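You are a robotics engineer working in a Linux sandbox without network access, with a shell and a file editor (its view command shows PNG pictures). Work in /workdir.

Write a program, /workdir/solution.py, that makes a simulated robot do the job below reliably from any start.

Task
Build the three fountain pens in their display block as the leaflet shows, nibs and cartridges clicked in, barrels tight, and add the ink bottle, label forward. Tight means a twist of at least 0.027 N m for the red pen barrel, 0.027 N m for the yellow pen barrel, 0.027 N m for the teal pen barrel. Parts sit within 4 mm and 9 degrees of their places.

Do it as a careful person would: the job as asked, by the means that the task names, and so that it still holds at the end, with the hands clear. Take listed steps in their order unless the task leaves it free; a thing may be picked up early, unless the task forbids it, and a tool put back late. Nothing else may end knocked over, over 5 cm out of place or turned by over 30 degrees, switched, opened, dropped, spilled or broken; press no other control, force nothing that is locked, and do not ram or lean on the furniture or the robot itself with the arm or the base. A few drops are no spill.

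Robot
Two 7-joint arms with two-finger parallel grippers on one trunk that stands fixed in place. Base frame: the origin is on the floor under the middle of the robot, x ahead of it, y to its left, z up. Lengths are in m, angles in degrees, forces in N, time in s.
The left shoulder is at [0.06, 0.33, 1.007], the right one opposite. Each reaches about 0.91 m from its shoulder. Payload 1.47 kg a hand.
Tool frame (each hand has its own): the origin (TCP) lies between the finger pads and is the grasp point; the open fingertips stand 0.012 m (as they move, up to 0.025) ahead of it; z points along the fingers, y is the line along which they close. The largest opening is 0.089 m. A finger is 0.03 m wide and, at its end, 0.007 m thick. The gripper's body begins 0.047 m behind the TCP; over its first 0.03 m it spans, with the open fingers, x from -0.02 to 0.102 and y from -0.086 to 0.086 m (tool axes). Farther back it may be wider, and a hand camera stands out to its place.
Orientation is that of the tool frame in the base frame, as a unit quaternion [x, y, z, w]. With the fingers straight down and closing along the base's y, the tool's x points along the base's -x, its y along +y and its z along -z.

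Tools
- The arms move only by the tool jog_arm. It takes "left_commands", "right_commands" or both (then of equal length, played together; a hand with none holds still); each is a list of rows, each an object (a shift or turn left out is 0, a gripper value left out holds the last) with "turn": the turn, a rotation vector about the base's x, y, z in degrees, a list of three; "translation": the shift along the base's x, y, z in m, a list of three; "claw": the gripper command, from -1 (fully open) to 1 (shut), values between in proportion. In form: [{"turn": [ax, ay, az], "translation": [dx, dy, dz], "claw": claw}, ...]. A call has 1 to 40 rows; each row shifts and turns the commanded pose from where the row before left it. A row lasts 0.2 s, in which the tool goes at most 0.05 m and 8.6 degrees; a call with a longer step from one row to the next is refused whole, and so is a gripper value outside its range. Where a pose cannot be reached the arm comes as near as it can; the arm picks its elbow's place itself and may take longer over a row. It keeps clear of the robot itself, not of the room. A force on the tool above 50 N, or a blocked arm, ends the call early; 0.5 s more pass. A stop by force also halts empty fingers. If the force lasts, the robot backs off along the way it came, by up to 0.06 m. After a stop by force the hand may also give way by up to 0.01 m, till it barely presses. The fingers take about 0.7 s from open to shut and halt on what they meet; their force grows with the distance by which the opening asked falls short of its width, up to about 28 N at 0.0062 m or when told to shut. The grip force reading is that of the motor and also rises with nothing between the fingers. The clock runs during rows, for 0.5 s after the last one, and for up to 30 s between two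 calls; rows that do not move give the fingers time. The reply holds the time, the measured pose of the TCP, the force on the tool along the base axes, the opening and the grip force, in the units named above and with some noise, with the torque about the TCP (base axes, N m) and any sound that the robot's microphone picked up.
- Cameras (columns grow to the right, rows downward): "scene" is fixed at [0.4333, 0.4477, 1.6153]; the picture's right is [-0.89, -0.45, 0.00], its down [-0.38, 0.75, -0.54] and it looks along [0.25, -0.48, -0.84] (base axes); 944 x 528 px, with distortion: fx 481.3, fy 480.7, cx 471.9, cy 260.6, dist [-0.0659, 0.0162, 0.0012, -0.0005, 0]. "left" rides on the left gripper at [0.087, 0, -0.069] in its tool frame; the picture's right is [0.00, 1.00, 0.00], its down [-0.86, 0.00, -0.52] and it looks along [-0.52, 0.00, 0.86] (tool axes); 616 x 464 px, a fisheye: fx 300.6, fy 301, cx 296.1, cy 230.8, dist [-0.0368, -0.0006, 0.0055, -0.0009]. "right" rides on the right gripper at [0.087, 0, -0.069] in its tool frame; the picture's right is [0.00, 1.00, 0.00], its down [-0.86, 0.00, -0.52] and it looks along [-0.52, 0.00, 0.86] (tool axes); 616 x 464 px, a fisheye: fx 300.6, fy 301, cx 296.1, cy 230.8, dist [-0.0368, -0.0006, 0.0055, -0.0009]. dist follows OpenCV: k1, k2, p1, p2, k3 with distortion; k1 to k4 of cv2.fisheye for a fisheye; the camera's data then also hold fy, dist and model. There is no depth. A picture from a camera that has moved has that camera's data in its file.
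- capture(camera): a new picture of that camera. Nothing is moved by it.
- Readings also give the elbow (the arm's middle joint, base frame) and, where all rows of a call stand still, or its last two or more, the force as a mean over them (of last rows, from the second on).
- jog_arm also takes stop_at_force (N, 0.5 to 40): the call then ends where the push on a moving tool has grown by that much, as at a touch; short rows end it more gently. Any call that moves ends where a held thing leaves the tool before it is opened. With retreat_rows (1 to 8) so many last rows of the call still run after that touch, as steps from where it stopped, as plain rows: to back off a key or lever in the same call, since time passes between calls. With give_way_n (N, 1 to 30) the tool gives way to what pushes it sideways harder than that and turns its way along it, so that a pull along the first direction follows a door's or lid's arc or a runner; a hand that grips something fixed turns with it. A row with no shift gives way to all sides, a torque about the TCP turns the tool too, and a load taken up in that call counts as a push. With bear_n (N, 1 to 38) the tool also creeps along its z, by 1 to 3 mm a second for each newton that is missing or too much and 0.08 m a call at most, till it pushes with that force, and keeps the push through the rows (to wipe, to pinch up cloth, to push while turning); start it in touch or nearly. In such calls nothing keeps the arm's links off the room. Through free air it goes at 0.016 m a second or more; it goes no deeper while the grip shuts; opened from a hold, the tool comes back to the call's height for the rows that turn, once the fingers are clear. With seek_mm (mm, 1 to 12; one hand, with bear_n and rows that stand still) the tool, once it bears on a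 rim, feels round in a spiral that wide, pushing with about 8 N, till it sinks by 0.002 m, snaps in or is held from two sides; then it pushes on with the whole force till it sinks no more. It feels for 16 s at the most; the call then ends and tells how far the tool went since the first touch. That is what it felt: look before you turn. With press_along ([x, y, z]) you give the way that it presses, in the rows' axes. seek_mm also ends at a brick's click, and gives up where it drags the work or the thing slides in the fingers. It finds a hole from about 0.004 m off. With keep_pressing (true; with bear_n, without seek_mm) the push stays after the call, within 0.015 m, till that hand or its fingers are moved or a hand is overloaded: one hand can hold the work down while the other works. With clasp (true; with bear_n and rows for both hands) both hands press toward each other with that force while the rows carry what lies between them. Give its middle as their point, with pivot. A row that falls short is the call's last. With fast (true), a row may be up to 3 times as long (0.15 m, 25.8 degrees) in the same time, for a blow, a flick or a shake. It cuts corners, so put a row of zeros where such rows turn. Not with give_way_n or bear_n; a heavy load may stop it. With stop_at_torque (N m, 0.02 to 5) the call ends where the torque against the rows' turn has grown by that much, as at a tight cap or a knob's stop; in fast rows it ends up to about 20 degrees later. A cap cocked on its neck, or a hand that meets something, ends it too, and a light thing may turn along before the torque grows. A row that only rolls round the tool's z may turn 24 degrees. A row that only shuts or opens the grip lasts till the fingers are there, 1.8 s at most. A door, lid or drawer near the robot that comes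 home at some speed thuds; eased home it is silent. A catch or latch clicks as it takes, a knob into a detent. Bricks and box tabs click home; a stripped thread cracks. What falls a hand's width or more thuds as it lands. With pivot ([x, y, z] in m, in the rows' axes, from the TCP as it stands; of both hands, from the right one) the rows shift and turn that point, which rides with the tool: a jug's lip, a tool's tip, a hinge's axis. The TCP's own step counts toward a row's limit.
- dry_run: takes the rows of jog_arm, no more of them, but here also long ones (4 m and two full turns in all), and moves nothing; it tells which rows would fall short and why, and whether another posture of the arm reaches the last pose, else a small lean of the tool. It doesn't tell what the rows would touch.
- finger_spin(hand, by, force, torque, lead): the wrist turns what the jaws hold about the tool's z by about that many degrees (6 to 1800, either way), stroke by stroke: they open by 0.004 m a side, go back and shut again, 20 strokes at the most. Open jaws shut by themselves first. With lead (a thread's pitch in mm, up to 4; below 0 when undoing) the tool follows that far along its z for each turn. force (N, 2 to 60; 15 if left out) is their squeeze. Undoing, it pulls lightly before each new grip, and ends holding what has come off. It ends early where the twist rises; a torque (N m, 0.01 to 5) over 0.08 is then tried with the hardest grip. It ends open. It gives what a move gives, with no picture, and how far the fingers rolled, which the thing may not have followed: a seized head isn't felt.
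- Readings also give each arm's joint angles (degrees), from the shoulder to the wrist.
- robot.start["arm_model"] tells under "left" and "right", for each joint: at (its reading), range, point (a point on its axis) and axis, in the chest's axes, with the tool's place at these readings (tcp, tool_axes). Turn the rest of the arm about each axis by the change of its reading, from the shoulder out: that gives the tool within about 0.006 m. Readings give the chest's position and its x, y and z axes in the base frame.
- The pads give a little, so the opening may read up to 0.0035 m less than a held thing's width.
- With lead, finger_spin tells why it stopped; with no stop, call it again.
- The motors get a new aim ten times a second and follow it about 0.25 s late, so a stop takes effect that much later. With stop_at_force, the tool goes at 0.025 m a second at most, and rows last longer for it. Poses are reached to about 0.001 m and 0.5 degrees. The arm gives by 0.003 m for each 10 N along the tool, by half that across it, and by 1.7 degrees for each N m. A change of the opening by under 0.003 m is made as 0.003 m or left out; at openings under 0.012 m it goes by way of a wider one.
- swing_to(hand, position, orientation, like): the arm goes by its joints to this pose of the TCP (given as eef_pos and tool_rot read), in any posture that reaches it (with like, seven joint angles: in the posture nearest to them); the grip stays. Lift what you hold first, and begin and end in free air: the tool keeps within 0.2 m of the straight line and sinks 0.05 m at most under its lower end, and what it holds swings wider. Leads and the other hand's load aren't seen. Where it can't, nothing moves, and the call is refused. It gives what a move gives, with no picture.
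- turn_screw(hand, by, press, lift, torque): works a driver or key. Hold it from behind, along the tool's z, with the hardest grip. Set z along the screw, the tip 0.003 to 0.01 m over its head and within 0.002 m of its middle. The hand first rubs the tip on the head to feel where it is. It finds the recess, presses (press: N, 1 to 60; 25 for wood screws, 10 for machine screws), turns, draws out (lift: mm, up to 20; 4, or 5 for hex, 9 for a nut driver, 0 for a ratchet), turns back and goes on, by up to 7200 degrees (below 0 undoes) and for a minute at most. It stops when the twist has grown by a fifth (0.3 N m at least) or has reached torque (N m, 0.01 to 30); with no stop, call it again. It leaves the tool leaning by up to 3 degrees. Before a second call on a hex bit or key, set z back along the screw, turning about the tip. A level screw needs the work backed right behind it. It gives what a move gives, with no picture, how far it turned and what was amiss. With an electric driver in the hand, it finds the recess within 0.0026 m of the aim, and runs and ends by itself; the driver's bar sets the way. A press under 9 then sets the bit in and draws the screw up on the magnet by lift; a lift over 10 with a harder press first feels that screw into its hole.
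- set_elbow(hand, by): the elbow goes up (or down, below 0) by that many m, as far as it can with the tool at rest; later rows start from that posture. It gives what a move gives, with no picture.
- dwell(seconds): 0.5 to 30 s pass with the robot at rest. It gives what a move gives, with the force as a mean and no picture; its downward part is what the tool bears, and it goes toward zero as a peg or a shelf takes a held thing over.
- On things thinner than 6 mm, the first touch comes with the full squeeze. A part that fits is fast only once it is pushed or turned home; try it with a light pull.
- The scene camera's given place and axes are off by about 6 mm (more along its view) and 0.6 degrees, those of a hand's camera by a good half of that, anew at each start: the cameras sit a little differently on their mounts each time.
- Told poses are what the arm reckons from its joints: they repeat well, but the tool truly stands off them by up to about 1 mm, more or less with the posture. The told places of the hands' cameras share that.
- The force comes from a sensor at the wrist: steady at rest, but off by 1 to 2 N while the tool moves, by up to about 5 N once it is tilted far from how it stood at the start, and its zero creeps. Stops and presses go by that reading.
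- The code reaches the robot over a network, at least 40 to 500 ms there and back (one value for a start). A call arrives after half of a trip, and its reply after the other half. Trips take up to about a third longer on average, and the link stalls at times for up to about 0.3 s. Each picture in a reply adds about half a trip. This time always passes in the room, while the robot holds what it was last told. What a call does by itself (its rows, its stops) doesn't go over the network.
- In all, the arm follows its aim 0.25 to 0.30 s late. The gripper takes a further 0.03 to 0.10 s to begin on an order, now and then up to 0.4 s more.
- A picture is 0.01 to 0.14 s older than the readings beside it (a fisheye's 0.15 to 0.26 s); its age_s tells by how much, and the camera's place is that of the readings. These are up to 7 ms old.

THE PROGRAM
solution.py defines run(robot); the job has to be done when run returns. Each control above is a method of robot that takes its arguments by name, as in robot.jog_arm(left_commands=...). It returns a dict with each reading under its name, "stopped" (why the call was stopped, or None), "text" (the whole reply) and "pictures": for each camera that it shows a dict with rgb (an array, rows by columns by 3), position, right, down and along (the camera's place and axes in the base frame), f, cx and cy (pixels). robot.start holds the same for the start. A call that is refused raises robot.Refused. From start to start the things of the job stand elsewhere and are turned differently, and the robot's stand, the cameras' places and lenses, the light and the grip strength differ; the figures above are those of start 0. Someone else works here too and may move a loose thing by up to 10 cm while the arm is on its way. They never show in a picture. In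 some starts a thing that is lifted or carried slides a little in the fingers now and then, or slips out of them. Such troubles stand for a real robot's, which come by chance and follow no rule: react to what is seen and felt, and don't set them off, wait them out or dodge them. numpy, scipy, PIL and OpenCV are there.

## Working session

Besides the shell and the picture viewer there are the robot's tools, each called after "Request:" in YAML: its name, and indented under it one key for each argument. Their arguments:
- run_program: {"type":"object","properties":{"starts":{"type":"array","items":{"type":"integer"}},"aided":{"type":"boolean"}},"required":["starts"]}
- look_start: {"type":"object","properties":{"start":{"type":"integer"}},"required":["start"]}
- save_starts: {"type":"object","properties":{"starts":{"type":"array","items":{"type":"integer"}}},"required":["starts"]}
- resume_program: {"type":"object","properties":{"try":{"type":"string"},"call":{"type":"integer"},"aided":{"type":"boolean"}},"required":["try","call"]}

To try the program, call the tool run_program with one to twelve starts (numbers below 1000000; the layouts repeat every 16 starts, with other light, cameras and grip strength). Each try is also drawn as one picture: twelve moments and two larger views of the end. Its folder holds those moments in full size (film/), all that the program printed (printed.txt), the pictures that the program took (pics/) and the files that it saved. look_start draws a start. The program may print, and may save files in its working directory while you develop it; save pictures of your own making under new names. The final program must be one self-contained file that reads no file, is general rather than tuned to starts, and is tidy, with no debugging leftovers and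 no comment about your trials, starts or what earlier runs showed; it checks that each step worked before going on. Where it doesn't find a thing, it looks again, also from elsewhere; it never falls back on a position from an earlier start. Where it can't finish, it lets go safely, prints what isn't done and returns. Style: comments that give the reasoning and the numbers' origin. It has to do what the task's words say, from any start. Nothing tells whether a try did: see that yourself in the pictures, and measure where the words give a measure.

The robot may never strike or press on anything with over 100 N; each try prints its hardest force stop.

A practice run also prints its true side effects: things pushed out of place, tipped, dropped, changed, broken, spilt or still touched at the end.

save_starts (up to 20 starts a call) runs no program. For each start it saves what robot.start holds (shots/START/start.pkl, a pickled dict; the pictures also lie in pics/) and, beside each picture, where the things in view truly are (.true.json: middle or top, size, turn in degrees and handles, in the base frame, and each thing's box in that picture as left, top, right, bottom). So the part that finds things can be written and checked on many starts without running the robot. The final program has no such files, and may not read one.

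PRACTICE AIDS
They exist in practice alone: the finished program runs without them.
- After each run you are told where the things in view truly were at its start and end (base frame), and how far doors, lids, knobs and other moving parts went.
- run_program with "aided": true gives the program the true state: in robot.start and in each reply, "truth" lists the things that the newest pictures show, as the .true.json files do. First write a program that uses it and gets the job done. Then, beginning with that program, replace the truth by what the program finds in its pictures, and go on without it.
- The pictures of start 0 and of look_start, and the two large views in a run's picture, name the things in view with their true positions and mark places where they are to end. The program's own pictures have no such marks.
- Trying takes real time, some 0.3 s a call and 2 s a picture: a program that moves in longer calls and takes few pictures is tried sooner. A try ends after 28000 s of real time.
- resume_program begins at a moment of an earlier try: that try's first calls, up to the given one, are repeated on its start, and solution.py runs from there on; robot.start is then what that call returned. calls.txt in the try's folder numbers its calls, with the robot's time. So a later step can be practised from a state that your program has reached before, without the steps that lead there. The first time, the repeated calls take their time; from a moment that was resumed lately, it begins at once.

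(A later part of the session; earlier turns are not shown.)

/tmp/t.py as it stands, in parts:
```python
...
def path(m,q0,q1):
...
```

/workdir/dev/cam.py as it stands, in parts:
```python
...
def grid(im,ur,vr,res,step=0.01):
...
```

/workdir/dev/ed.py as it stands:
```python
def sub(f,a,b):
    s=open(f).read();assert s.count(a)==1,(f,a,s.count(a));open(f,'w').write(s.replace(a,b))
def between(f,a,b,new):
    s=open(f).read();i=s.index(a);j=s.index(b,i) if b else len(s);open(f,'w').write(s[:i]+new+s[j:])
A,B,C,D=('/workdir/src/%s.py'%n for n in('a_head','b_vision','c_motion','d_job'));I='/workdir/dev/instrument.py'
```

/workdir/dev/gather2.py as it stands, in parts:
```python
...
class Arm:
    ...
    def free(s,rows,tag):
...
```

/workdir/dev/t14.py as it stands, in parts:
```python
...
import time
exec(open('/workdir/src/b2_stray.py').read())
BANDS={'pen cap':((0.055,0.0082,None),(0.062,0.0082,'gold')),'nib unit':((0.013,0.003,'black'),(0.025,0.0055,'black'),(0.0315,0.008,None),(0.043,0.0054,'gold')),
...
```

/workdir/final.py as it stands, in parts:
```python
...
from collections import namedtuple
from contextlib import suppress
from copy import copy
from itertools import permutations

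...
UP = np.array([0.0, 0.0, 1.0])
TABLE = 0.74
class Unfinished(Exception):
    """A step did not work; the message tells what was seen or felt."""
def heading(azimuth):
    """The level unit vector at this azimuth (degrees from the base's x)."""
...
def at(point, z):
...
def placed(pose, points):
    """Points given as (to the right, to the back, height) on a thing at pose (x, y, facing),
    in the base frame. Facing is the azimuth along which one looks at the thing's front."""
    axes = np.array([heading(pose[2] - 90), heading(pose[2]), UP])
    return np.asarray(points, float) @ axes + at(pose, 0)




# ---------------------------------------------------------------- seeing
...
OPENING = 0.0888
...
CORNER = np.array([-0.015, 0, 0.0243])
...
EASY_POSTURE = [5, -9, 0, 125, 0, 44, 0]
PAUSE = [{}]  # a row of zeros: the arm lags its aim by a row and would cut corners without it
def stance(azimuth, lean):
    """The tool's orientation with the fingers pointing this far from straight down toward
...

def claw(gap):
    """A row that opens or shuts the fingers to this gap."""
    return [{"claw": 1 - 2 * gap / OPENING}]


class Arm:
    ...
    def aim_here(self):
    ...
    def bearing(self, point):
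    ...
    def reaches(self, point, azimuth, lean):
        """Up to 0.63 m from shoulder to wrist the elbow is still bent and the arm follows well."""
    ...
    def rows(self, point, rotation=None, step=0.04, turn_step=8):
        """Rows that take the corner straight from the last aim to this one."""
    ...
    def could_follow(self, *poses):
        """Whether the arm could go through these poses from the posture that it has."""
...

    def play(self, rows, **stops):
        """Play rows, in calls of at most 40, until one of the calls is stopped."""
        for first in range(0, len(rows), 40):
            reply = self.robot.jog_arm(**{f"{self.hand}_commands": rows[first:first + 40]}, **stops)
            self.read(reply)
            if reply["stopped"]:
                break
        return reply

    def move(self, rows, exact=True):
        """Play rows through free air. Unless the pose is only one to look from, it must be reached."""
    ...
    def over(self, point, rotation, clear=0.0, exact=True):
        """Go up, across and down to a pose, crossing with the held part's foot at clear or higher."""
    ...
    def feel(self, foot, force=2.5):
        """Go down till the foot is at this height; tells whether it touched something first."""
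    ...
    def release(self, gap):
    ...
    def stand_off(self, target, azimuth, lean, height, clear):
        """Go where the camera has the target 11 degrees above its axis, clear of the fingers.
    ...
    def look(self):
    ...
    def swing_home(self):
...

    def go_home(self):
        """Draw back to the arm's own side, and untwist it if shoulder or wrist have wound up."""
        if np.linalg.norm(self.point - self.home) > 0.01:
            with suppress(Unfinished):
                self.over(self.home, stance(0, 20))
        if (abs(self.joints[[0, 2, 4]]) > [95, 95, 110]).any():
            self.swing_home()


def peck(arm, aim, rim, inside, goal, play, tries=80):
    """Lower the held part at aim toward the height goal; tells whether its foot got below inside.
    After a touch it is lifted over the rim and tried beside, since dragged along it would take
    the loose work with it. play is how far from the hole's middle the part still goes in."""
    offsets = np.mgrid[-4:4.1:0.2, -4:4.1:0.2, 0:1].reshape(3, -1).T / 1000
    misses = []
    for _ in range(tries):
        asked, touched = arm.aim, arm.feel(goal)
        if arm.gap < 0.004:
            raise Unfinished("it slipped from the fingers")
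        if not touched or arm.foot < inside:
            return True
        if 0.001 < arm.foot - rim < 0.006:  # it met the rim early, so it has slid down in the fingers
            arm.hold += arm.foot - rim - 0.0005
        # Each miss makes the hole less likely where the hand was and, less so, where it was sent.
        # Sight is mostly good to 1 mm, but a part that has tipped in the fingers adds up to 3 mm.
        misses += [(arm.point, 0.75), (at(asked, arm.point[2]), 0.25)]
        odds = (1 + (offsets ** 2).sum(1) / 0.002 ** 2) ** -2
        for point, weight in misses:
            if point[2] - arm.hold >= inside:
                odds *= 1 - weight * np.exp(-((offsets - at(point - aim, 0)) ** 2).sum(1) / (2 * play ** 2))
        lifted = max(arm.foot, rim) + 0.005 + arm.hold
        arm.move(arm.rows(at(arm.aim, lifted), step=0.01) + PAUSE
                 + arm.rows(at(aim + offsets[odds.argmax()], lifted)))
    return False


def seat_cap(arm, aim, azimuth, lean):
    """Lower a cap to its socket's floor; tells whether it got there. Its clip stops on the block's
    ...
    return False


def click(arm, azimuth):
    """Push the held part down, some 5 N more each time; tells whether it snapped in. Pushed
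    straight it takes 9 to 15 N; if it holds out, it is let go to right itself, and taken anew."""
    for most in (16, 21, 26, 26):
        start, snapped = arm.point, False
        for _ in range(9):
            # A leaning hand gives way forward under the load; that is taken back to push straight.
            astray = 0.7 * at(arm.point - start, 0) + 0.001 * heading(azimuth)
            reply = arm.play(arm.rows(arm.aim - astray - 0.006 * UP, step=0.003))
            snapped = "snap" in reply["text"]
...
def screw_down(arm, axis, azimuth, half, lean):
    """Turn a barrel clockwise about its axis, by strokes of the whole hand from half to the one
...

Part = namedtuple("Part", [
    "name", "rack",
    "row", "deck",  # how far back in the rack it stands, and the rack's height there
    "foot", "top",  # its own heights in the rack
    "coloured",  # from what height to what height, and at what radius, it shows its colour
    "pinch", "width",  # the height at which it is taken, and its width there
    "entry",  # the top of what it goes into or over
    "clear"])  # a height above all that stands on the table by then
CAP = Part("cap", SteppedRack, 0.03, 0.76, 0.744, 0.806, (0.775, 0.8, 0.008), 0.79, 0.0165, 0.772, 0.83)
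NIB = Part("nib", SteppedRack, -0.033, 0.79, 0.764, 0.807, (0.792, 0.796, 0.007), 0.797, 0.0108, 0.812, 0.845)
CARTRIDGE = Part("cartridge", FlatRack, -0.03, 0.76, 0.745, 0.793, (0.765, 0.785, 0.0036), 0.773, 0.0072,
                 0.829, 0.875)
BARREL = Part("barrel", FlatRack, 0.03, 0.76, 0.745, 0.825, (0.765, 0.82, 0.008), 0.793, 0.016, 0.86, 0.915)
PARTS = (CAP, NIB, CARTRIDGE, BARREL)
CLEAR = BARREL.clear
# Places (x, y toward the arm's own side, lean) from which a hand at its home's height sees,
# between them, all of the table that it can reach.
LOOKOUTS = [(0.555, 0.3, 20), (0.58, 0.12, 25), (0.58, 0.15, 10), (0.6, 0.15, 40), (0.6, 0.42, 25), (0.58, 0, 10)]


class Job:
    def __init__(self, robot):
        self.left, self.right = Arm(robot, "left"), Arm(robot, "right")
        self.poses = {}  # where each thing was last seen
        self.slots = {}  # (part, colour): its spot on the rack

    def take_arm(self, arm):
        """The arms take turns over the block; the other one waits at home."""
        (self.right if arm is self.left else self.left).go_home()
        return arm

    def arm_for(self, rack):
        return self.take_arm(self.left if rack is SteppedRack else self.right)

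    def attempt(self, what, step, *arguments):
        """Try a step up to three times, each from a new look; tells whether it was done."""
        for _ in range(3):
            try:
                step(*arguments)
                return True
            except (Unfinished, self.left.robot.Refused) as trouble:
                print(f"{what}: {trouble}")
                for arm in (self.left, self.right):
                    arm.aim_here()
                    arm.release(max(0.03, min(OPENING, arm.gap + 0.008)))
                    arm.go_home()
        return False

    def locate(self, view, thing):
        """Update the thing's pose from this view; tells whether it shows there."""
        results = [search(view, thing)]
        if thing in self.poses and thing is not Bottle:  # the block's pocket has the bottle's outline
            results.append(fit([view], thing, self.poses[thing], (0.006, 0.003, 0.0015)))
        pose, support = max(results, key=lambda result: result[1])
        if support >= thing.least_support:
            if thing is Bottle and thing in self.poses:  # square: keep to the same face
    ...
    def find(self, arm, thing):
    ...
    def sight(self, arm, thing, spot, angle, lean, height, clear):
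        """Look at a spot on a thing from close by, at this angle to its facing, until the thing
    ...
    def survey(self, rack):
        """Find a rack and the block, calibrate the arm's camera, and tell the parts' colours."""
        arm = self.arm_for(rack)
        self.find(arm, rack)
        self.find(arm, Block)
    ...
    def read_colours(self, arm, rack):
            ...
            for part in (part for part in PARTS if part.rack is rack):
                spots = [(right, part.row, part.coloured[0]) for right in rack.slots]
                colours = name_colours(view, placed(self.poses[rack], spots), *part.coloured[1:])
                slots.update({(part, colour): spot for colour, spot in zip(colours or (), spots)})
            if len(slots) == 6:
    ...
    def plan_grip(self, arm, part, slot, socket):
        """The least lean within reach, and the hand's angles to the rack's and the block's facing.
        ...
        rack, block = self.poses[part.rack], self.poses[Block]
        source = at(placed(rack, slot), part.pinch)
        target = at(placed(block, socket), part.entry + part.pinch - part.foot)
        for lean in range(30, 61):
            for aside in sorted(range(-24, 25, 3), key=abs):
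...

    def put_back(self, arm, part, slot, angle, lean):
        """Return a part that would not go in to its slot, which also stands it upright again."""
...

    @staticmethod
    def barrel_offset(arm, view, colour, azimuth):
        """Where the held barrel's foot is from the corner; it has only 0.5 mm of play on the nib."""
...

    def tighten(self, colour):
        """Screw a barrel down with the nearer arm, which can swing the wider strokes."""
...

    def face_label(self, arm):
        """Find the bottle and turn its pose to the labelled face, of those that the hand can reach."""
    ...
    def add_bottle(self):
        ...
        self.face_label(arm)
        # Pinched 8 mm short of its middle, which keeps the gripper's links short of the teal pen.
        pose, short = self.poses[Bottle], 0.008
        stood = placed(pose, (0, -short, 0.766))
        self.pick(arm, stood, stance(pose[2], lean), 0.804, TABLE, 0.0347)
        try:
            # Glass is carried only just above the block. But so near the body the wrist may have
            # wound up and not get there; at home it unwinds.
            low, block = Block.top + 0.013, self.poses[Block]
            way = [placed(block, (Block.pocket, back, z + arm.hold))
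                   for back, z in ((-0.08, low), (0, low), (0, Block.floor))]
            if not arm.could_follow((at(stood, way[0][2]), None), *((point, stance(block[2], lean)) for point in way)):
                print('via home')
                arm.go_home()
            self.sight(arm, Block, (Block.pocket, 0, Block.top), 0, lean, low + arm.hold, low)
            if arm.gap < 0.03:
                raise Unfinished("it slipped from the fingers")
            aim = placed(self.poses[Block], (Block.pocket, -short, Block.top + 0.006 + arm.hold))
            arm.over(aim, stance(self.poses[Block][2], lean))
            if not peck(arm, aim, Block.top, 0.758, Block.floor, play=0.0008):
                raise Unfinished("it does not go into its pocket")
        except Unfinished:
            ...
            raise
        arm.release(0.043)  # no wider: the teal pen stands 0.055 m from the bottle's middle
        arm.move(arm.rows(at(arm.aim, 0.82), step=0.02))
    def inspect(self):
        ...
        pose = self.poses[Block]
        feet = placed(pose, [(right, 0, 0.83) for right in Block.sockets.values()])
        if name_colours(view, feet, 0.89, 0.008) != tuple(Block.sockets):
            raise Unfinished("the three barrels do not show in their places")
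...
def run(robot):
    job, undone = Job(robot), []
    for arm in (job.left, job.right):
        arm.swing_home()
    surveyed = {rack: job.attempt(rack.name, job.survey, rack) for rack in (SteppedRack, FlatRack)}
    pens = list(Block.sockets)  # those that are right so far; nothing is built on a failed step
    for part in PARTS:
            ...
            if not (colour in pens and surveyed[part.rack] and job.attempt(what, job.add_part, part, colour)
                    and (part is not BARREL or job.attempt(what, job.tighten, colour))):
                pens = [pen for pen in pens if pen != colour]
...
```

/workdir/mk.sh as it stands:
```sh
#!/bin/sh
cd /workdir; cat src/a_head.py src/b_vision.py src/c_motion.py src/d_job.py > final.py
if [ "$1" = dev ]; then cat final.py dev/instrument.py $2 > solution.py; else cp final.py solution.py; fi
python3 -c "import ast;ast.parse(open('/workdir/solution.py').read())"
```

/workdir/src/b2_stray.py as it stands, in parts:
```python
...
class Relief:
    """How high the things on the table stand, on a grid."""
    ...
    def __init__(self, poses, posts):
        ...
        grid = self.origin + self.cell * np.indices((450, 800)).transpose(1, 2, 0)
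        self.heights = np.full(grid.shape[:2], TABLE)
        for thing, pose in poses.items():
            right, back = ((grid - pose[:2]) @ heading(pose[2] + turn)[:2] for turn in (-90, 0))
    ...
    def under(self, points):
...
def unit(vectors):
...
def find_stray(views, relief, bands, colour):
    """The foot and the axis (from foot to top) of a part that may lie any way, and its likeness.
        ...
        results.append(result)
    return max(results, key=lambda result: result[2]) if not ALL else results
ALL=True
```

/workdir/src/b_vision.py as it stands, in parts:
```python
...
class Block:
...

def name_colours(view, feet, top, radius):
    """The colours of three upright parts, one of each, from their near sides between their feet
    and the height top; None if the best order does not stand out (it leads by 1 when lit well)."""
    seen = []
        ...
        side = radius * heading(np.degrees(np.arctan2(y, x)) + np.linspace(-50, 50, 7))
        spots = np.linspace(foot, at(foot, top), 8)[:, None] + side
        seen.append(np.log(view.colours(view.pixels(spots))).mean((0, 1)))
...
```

```bash
cd /workdir; cp -r src src_v1; python3 - <<'E'
import sys;sys.path.insert(0,'/workdir/dev')
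from ed import *
S='/workdir/src/b2_stray.py'
sub(S,"    return max(results, key=lambda result: result[2]) if not ALL else results\nALL=True\n","    return max(results, key=lambda result: result[2])\n\n\n")
sub(S,"        self.heights = np.full(grid.shape[:2], TABLE)\n",
"""        # The leaflet and the furniture beside the table are not looked at; they count as walls.
        self.heights = np.where((grid[..., 0] > 0.93) | (abs(grid[..., 1]) > 0.6), 2.0, TABLE)
""")
# ---- motion
sub(C,'''def claw(gap):''','''def hand_points(gap):
    """Points about 0.01 m apart that fill the hand, in the tool's axes and from the corner."""
    sections = np.array([  # z, x from, x to, half the width: wrist, body with camera, links, fingers
        (-0.28, -0.125, -0.02, 0.05), (-0.15, -0.06, 0.06, 0.05), (-0.08, -0.025, 0.115, 0.075),
        (-0.045, -0.022, 0.106, 0.075), (-0.044, -0.016, 0.016, 0.06), (0.005, -0.015, 0.015, gap / 2 + 0.012),
        (CORNER[2], -0.015, 0.015, gap / 2 + 0.008)])
    points = []
    for z in np.union1d(sections[:, 0], np.arange(-0.28, CORNER[2], 0.008)):
        back, front, half = (np.interp(z, sections[:, 0], column) for column in sections.T[1:])
        points += [(x, y, z) for x in np.linspace(back, front, 12) for y in np.linspace(-half, half, 15)]
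    return np.array(points) - CORNER


def claw(gap):''')
sub(C,"def hand_points(gap):","@cache\ndef hand_points(gap):")
sub(A,"from itertools import permutations","from functools import cache\nfrom itertools import permutations, product")
sub(A,"from contextlib import suppress","from contextlib import contextmanager, suppress")
sub(A,'''    return np.asarray(points, float) @ axes + at(pose, 0)



''','''    return np.asarray(points, float) @ axes + at(pose, 0)

''')
sub(C,'''    def play(self, rows, **stops):''','''    def fits(self, relief, point, azimuth, lean, gap):
        """Whether the hand gets from its home to this pose and, but for its very tips, meets nothing."""
        if not self.reaches(point, azimuth, lean):
            return False
        hand = point + stance(azimuth, lean).apply(hand_points(round(gap, 3)))
        return ((hand[:, 2] > relief.under(hand) - 0.004).all()
                and self.could_follow((at(point, self.home[2]), stance(azimuth, lean)), (point, None)))

    def play(self, rows, **stops):''')
between(C,"    def go_home(self):","def peck(",'''    def go_home(self):
        """Draw back to the arm's own side. The joints drift into twisted postures from move to
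        move and would end at their limits, so here they are brought back."""
        if np.linalg.norm(self.point - self.home) > 0.01:
            with suppress(Unfinished):
                self.over(self.home, stance(0, 20))
        if abs(self.joints - EASY_POSTURE).max() > 25:
            self.swing_home()

    @contextmanager
    def carrying(self):
        """Where the carrying fails with the thing still in hand, set it down where it was taken."""
        point, rotation = self.aim, self.aim_rotation
        try:
            yield
        except Unfinished:
            if self.hold and self.gap > 0.004:
                self.aim_here()
                self.go_home()
                self.over(point + 0.03 * UP, rotation)
                self.feel(point[2] - self.hold)
            raise


''')
between(C,"def seat_cap(","def click(","")
sub(C,"def click(arm, azimuth):","def click(arm):")
sub(C,'''    for most in (16, 21, 26, 26):
''','''    forward = unit(at(arm.rotation.apply(UP), 0))
    for most in (16, 21, 26, 26):
''')
sub(C,"0.001 * heading(azimuth)\n","0.001 * forward\n")

# ---- job
between(D,"Part = namedtuple(","PARTS = ",'''Part = namedtuple("Part", [
    "name", "rack",
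    "row", "deck", "foot",  # how far back in the rack it stands, the rack's height there, its foot's
    "bands",  # from its foot up: to what length it has what radius and paint (None: the pen's colour)
    "coloured",  # from what height to what height in the rack, and at what radius, it shows that colour
    "pinch", "width",  # how far from its foot it is taken, and its width there
    "end",  # how far from its foot it is taken when it lies, to be stood up
    "entry", "built",  # the top of what it goes into or over, and its own top once it is home
    "clear"])  # a height above all that stands on the table by then
CAP = Part("cap", SteppedRack, 0.03, 0.76, 0.744,
           bands=((0.055, 0.0082, None), (0.062, 0.0082, "gold")), coloured=(0.775, 0.8, 0.008),
           pinch=0.046, width=0.0165, end=0.063, entry=0.772, built=0.812, clear=0.83)
NIB = Part("nib", SteppedRack, -0.033, 0.79, 0.764,
           bands=((0.013, 0.003, "black"), (0.025, 0.0055, "black"), (0.0315, 0.008, None), (0.043, 0.0054, "gold")),
           coloured=(0.792, 0.796, 0.007),
           pinch=0.033, width=0.0108, end=0.038, entry=0.812, built=0.829, clear=0.845)
CARTRIDGE = Part("cartridge", FlatRack, -0.03, 0.76, 0.745,
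                 bands=((0.037, 0.0036, None), (0.042, 0.0036, "white"), (0.048, 0.0036, None)),
                 coloured=(0.765, 0.785, 0.0036),
                 pinch=0.028, width=0.0072, end=0.044, entry=0.829, built=0.86, clear=0.875)
BARREL = Part("barrel", FlatRack, 0.03, 0.76, 0.745,
              bands=((0.062, 0.008, None), (0.076, 0.0065, None), (0.08, 0.004, "gold")), coloured=(0.765, 0.82, 0.008),
              pinch=0.048, width=0.016, end=0.058, entry=0.86, built=0.898, clear=0.915)
''')
sub(D,"class Job:\n",'''# A way to pinch a part that has got away. upright is the hand's lean once the part stands; its foot
# then hangs hold below the corner and ahead in front of it.
Grip = namedtuple("Grip", "point azimuth lean gap upright hold ahead")


def length(part):
    return part.bands[-1][0]


def plan_pinch(part, foot, axis, azimuth, lean):
    """The grip from this azimuth and lean on a part with this foot and axis."""
    rise = np.degrees(np.arctan2(axis[2], axis @ heading(azimuth)))
    along, across = stance(azimuth, rise).apply([[1, 0, 0], [0, 0, 1]])
    radius = max(band[1] for band in part.bands)
    # Leaning back, the hand reaches down with its pads' other corner, and near the part's top so
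    # that the foot is free. On a part that lies, the corner goes past the axis till it is stopped.
    place = part.end if lean < 0 else part.pinch
    spot = foot + place * axis
    point = spot - (radius + 0.001) * UP * (abs(axis[2]) < 0.7) - stance(azimuth, lean).apply([0.03 * (lean < 0), 0, 0])
    gap = 2 * radius + 0.011 + 0.045 * abs(axis @ heading(azimuth + 90))  # closing, they turn it their way
    return Grip(point, azimuth, lean, gap, lean + 90 - rise, place + (point - spot) @ along, (spot - point) @ across)


def stands_up(grip):
    """At leans over 70 degrees the wrist would be on the table."""
    return 29 < grip.upright < 70 and grip.hold > 0.01


class Job:
''')
between(D,"        self.slots = {}","    def locate(",'''        self.slots = {}  # (part, colour): its spot on the rack
        self.added = set()  # those of them that are in the block
        self.lost = {}  # those that a failed step has left somewhere: where the hand was then
        self.arm = self.left  # the one at work

    def take_arm(self, arm):
        """The arms take turns over the table; each step begins with both at home."""
        self.arm.go_home()
        self.arm = arm
        return arm

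    def own_arm(self, rack):
        return self.left if rack is SteppedRack else self.right

    def nearer_arm(self, point):
        return self.left if point[1] > 0 else self.right

    def attempt(self, what, step, *arguments):
        """Try a step up to four times, each from a new look; tells whether it was done."""
        for _ in range(4):
            try:
                step(*arguments)
                return True
            except (Unfinished, self.arm.robot.Refused) as trouble:
                print(f"{what}: {trouble}")
                self.arm.aim_here()
                self.arm.release(np.clip(self.arm.gap + 0.008, 0.03, OPENING))
                self.arm.go_home()
        return False

''')
sub(D,"        arm = self.arm_for(rack)\n        self.find(arm, rack)","        arm = self.take_arm(self.own_arm(rack))\n        self.find(arm, rack)")
sub(D,'''                spots = [(right, part.row, part.coloured[0]) for right in rack.slots]
                colours = name_colours(view, placed(self.poses[rack], spots), *part.coloured[1:])
''','''                spots = [(right, part.row, part.deck) for right in rack.slots]
                colours = name_colours(view, placed(self.poses[rack], spots), *part.coloured)
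''')
sub(B,"def name_colours(view, feet, top, radius):","def name_colours(view, feet, bottom, top, radius):")
sub(B,'''from their near sides between their feet
    and the height top;''','''from their near sides between the heights
    bottom and top;''')
sub(B,"np.linspace(foot, at(foot, top), 8)","np.linspace(at(foot, bottom), at(foot, top), 8)")
sub(D,"name_colours(view, feet, 0.89, 0.008)","name_colours(view, feet, 0.83, 0.89, 0.008)")
sub(D,"(right, 0, 0.83) for right in Block.sockets.values()","(right, 0, Block.top) for right in Block.sockets.values()")
sub(D,'''        source = at(placed(rack, slot), part.pinch)
        target = at(placed(block, socket), part.entry + part.pinch - part.foot)
''','''        source = at(placed(rack, slot), part.foot + part.pinch)
        target = at(placed(block, socket), part.entry + part.pinch)
''')
between(D,"    def put_back(","    @staticmethod",'''    def stand_in(self, arm, part, thing, spot, angle, lean, ahead=0.0):
        """Stand the held part in the hole at this spot of a rack or the block, and let it fall in."""
        deck = spot[2]
        with suppress(Unfinished):
            self.sight(arm, thing, spot, angle, min(lean, 40), 0.85, part.clear)
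        azimuth = self.poses[thing][2] + angle
        aim = placed(self.poses[thing], spot) - ahead * heading(azimuth)
        arm.over(at(aim, deck + 0.008 + arm.hold), stance(azimuth, lean), part.clear)
        if not peck(arm, aim, deck, deck - 0.004, deck - min(0.015, arm.hold - 0.002), play=0.001, tries=40):
            arm.feel(deck - 0.002)  # then at least let go of it standing
        arm.release(arm.gap + 0.006)

    def add_part(self, part, colour):
        """Bring a part to where it rests in its pen. A nib or cartridge stays in hand, to be clicked."""
        try:
            if (part, colour) not in self.lost or not self.recover(part, colour):
                self.fetch(part, colour)
        except Unfinished:
            self.lost[part, colour] = self.arm.point
            raise
        self.added.add((part, colour))

    def fetch(self, part, colour):
        arm = self.take_arm(self.own_arm(part.rack))
        slot, socket = self.slots[part, colour], (Block.sockets[colour], 0, Block.top)
        pick, place, lean = self.plan_grip(arm, part, slot, socket)
        arm.release(0.03)  # narrow enough to pass between neighbours 0.06 m apart
        self.sight(arm, part.rack, slot, pick, lean, 0.85, part.clear)
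        pose = self.poses[part.rack]
        self.pick(arm, at(placed(pose, slot), part.foot + part.pinch), stance(pose[2] + pick, lean),
                  part.foot + length(part), part.foot, part.width)
        try:
            arm.move(arm.rows(arm.aim + 0.03 * UP, step=0.012))
            self.insert(arm, part, colour, socket, place, lean)
        except Unfinished:
            if arm.gap > 0.004:
                arm.aim_here()
                self.stand_in(arm, part, part.rack, slot, pick, lean)
            raise
        if part in (CAP, BARREL):
            arm.release(arm.gap + 0.006)

    def insert(self, arm, part, colour, socket, angle, lean):
        hover = part.entry + 0.008 + arm.hold
        view = self.sight(arm, Block, socket, angle, lean, max(hover, 0.85), part.clear)
        if abs(arm.gap - part.width) > 0.003:
            raise Unfinished("it slipped from the fingers")
        azimuth, aim = self.poses[Block][2] + angle, placed(self.poses[Block], socket)
        if part is BARREL:
            aim = aim - self.barrel_offset(arm, view, colour, azimuth)
        arm.over(at(aim, hover), stance(azimuth, lean))
        # The foot's heights on the rim, just inside it and on the seat, and the play in the hole.
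        # A cap that catches on its way down falls home by itself once it is let go.
        fitting = {CAP: (0.772, 0.769, 0.752, 0.0008), NIB: (0.812, 0.796, 0.788, 0.001),
                   CARTRIDGE: (0.829, 0.8268, 0.8245, 0.001), BARREL: (0.829, 0.826, 0.822, 0.0005)}
        if not peck(arm, aim, *fitting[part]):
            raise Unfinished("it does not go in")

''')
between(D,"    def tighten(","    def face_label(",'''    def face_pen(self, colour, height, clear):
        """Look at a pen's socket with the nearer arm, which can swing the wider strokes about it. Returns
        that arm, the pen's axis at this height, and the strokes' azimuth, half width and lean."""
        socket = (Block.sockets[colour], 0, Block.top)
        axis = at(placed(self.poses[Block], socket), height)
        arm = self.take_arm(self.nearer_arm(axis))
        azimuth = arm.bearing(axis)
        lean, half = next(((lean, half) for lean in (45, 52, 60) for half in range(48, 23, -4)
                           if arm.reaches(axis, azimuth + half, lean)), (60, 20))
        arm.release(0.028)
        self.sight(arm, Block, socket, azimuth - self.poses[Block][2], 35, clear + 0.005, clear)
        return arm, at(placed(self.poses[Block], socket), height), azimuth, half, lean

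    def seat(self, part, colour):
        """Feel whether a cap is down. Unless it is turned to within 6 degrees of its socket's notch,
        its clip rests on the block, 0.0135 m higher; then it is turned under a push till it drops in."""
        arm, axis, azimuth, half, lean = self.face_pen(colour, part.built, part.clear + 0.01)
        for _ in range(2 + 480 // (2 * half)):
            arm.over(axis + 0.022 * UP, stance(azimuth, lean))
            arm.play(claw(0.006))
            if not arm.feel(axis[2] - 0.005):
                raise Unfinished("it is not in its socket")
            if arm.foot < axis[2] + 0.003:
                return
            arm.move(arm.rows(axis + 0.022 * UP) + claw(0.028) + arm.rows(arm.aim, stance(azimuth + half, lean)))
            if arm.feel(axis[2], force=4):
                raise Unfinished("the fingers met something on the way down")
            arm.play(claw(part.width - 0.0025) + arm.rows(axis - 0.003 * UP)
                     + arm.rows(arm.aim, stance(azimuth - half, lean)) + 2 * PAUSE)
            arm.release(0.028)
        raise Unfinished("its clip does not drop into the notch")

    def click_in(self, part, colour):
        """Click a nib or cartridge home; one that is no longer held rests 0.004 m above that."""
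        if not self.arm.hold:
            top = part.built + 0.004
            arm, axis, azimuth, _, lean = self.face_pen(colour, top - length(part) + part.pinch, part.clear)
            self.pick(arm, axis, stance(azimuth, lean), top, top - length(part), part.width)
        if not click(self.arm):
            raise Unfinished("it does not click")
        self.arm.release(0.03)

    def tighten(self, part, colour):
        """Screw a barrel down, held 0.037 m under its top."""
        arm, axis, azimuth, half, lean = self.face_pen(colour, 0.866, part.clear)
        arm.over(at(axis, CLEAR), stance(azimuth, lean))
        if arm.feel(axis[2], force=4):
            raise Unfinished("the fingers met something on the way down")
        tight = screw_down(arm, axis, azimuth, half, lean)
        arm.move(arm.rows(at(axis, arm.aim[2]), stance(azimuth, lean)))
        if not tight:
            raise Unfinished("it does not get tight")

    def relief(self, but):
        """The table with all that stands on it, but this part."""
        posts = [at(placed(self.poses[Block], (Block.sockets[colour], 0, 0)), part.built) if (part, colour) in self.added
                 else at(placed(self.poses[part.rack], slot), part.foot + length(part))
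                 for (part, colour), slot in self.slots.items() if (part, colour) != but]
        return Relief(self.poses, posts)

    def find_part(self, part, colour):
        """The foot and axis of a part that has got away, from four views that have it in their middle.
        It is looked for where it was lost, then over the rest of the table."""
        for target in [self.lost[part, colour], *product((0.62, 0.8), (0, 0.3, -0.3))]:
            for _ in range(3):
                arm, views = self.take_arm(self.nearer_arm(target)), []
                spot = np.clip(at(target, 0.76), (0.58, -0.42, 0), (0.88, 0.42, 1))
                for aside, lean in ((-45, 45), (0, 45), (45, 45), (0, 20)):
                    arm.stand_off(spot, arm.bearing(spot) + aside, lean, part.clear + 0.01, 0)
                    views.append(arm.look())
                for thing in (Block, self.own_rack(arm)):
                    self.locate(views[-1], thing)
                foot, axis, score = find_stray(views, self.relief((part, colour)), part.bands, colour)
                if score < 0.25:
                    break
                before, target = target, foot + length(part) / 2 * axis
                if np.linalg.norm((target[:2] - before[:2])) < 0.05:
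                    return foot, axis
        raise Unfinished("it is not to be seen")

    def own_rack(self, arm):
        return SteppedRack if arm is self.left else FlatRack

    def choose_grip(self, part, foot, axis, relief):
        """The best arm and grip for a part that has got away: one that stands it up if there is one,
        else one that can lay it down elsewhere."""
        own, ways = self.own_arm(part.rack), []
        for arm, aside, lean in product((self.left, self.right), range(-120, 121, 5), range(-25, 61, 5)):
            azimuth = arm.bearing(foot) + aside
            skew = np.degrees(np.arcsin(abs(axis @ heading(azimuth + 90))))
            if skew < 35 and (axis[2] < 0.7 or lean >= 30):
                grip = plan_pinch(part, foot, axis, azimuth, lean)
                final = arm is own and skew < 15 and stands_up(grip)
                if final or -30 <= (grip.upright + 0) % 180 - 90 <= 60 or True:
                    ways.append((1000 * (not final) + 4 * skew + abs(aside) / 2 + abs(lean - 35), arm, grip, final))
        for _, arm, grip, final in sorted(ways, key=lambda way: way[0]):
            if (final or -30 <= level_lean(grip) <= 60) and arm.fits(relief, *grip[:4]):
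                return arm, grip, final
        raise Unfinished("there is no room for the fingers where it lies")

    def lay_down(self, arm, part, grip, relief):
        """Lay the held part on a free spot, turned so that its own arm can stand it up from there."""
        own, lean = self.own_arm(part.rack), level_lean(grip)
        spots = sorted(product(np.arange(0.57, 0.7, 0.02), np.arange(-0.5, 0.51, 0.025)),
                       key=lambda spot: np.hypot(spot[0] - 0.59, spot[1] - 0.3 * own.side))
        for spot, turn in product(spots, (-90, 90, -60, 60, -110, 110, -30, 30)):
            direction, spot = own.bearing(spot) + turn, at(spot, TABLE + part.width / 2)
            aside = (direction + 180 * (abs(grip.upright - lean - 90) > 90) - arm.bearing(spot) + 180) % 360 - 180
            room = spot + np.mgrid[-0.06:0.04:0.01, -0.02:0.021:0.01, 0:1].reshape(3, -1).T @ placed((0, 0, direction + 90), np.eye(3))
            if abs(aside) > 120 or relief.under(room).max() > TABLE or room[:, 0].min() < 0.53:
                continue
            second = plan_pinch(part, spot - part.pinch * heading(direction), heading(direction), direction, -25)
            point = at(spot, TABLE + 0.002 + 0.03 * max(0, -np.sin(np.radians(lean))))
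            if (own.fits(relief, second.point + 0.015 * heading(own.bearing(spot)), direction, -25, 0.045)
                    and arm.fits(relief, point, arm.bearing(spot) + aside, lean, 0.04)):
                arm.over(point + 0.025 * UP, stance(arm.bearing(spot) + aside, lean))
                arm.feel(point[2] - 0.005 - arm.hold, force=2)
                arm.release(arm.gap + 0.008)
                return
        raise Unfinished("there is no free spot to lay it down")

    def recover(self, part, colour):
        """Bring a part that has got away back into its slot; tells whether it is in its pen instead.
        A cap goes straight to its socket: only the block is heavy enough to turn it to the notch in."""
        socket, slot = (Block.sockets[colour], 0, Block.top), self.slots[part, colour]
        thing, hole = (Block, socket) if part is CAP else (part.rack, slot)
        for rack in (SteppedRack, FlatRack):
            self.find(self.take_arm(self.own_arm(rack)), rack)
        self.find(self.right, Block)
        self.find(self.right, Bottle)
        for _ in range(5):
            foot, axis = self.find_part(part, colour)
            top = foot + length(part) * axis
            if axis[2] > 0.95:
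                if np.linalg.norm(top - at(placed(self.poses[Block], socket), part.built + 0.005)) < 0.011:
                    return True
                if np.linalg.norm(top - at(placed(self.poses[part.rack], slot), part.foot + length(part))) < 0.004:
                    return False
            self.take_arm(self.arm)
            relief = self.relief((part, colour))
            arm, grip, final = self.choose_grip(part, foot, axis, relief)
            self.take_arm(arm).release(grip.gap)
            arm.over(grip.point + 0.035 * UP, stance(grip.azimuth, grip.lean))
            if arm.feel(grip.point[2] - 0.002 * (abs(axis[2]) < 0.7)):
                if arm.foot > grip.point[2] + 0.005:
                    raise Unfinished("the fingers met something on the way down")
                # The fingertips come forward as they shut, by 0.013 m from wide open.
                arm.move(arm.rows(arm.aim + (0.001 + 0.013 * (grip.gap / OPENING) ** 2) * UP))
            arm.play(claw(0))
            if not 0.004 < arm.gap < 0.022:
                raise Unfinished("it was not between the fingers")
            arm.hold = max(grip.hold, 0.001)
            with arm.carrying():
                arm.move(arm.rows(arm.aim + 0.03 * UP, step=0.012))
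                arm.go_home()
                if arm.gap < 0.004:
                    raise Unfinished("it slipped from the fingers")
                if final:
                    point = at(placed(self.poses[thing], hole), hole[2] - 0.008 + grip.hold)
                    aside = next((aside for aside in (0, -15, 15, -30, 30, -45, 45, -60, 60)
                                  if arm.fits(relief, point, arm.bearing(point) + aside, grip.upright, arm.gap)), 0)
                    self.stand_in(arm, part, thing, hole, arm.bearing(point) + aside - self.poses[thing][2],
                                  grip.upright, grip.ahead)
                else:
                    self.lay_down(arm, part, grip, relief)
            self.lost[part, colour] = arm.point
        raise Unfinished("it does not stay where it is put")

''')
sub(D,"def stands_up(grip):",'''def level_lean(grip):
    """The hand's lean at which the part is level."""
    rise = grip.lean + 90 - grip.upright
    return grip.lean - ((rise + 90) % 180 - 90)


def stands_up(grip):''')
between(D,"        # Pinched 8 mm short of its middle","        arm.release(0.043)",'''        # Pinched 8 mm short of its middle, which keeps the gripper's links short of the teal pen.
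        pose, short = self.poses[Bottle], 0.008
        stood = placed(pose, (0, -short, 0.766))
        self.pick(arm, stood, stance(pose[2], lean), 0.804, TABLE, 0.0347)
        with arm.carrying():
            # Glass is carried only just above the block. But so near the body the wrist may have
            # wound up and not get there; at home it unwinds.
            low, block = Block.top + 0.013, self.poses[Block]
            way = [placed(block, (Block.pocket, back, z + arm.hold))
                   for back, z in ((-0.08, low), (0, low), (0, Block.floor))]
            if not arm.could_follow((at(stood, way[0][2]), None), *((point, stance(block[2], lean)) for point in way)):
                arm.go_home()
            self.sight(arm, Block, (Block.pocket, 0, Block.top), 0, lean, low + arm.hold, low)
            if arm.gap < 0.03:
                raise Unfinished("it slipped from the fingers")
            aim = placed(self.poses[Block], (Block.pocket, -short, Block.top + 0.006 + arm.hold))
            arm.over(aim, stance(self.poses[Block][2], lean))
            if not peck(arm, aim, Block.top, 0.758, Block.floor, play=0.0008):
                raise Unfinished("it does not go into its pocket")
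''')
sub(D,'''    pens = list(Block.sockets)  # those''','''    fasten = {CAP: job.seat, NIB: job.click_in, CARTRIDGE: job.click_in, BARREL: job.tighten}
    pens = list(Block.sockets)  # those''')
sub(D,"(part is not BARREL or job.attempt(what, job.tighten, colour))","job.attempt(what, fasten[part], part, colour)")
sub(D,'''    for arm in (job.left, job.right):
        arm.go_home()
    print''','''    job.arm.go_home()
    print''')
E
sed -i 's#src/b_vision.py src/c_motion.py#src/b_vision.py src/b2_stray.py src/c_motion.py#' mk.sh; tail -5 src/b_vision.py; ./mk.sh dev; python3 -m pyflakes final.py 2>&1 | head; python3 --version
```

```text
    spots = [[(right, -0.0175, foot + z) for right in np.linspace(-0.01, 0.01, 9)] for z in (0.03, 0.008)]
    upper, lower = np.log(view.colours(view.pixels(placed(pose, spots)))[..., 2]).mean(1)
    return upper - lower > 0.2


python3.13: No module named pyflakes
Python 3.13.15Traceback (most recent call last):
  File "<stdin>", line 27, in <module>
  File "/workdir/dev/ed.py", line 2, in sub
    s=open(f).read();assert s.count(a)==1,(f,a,s.count(a));open(f,'w').write(s.replace(a,b))
                            ^^^^^^^^^^^^^
AssertionError: ('/workdir/src/a_head.py', '    return np.asarray(points, float) @ axes + at(pose, 0)\n\n\n\n', 0)
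```

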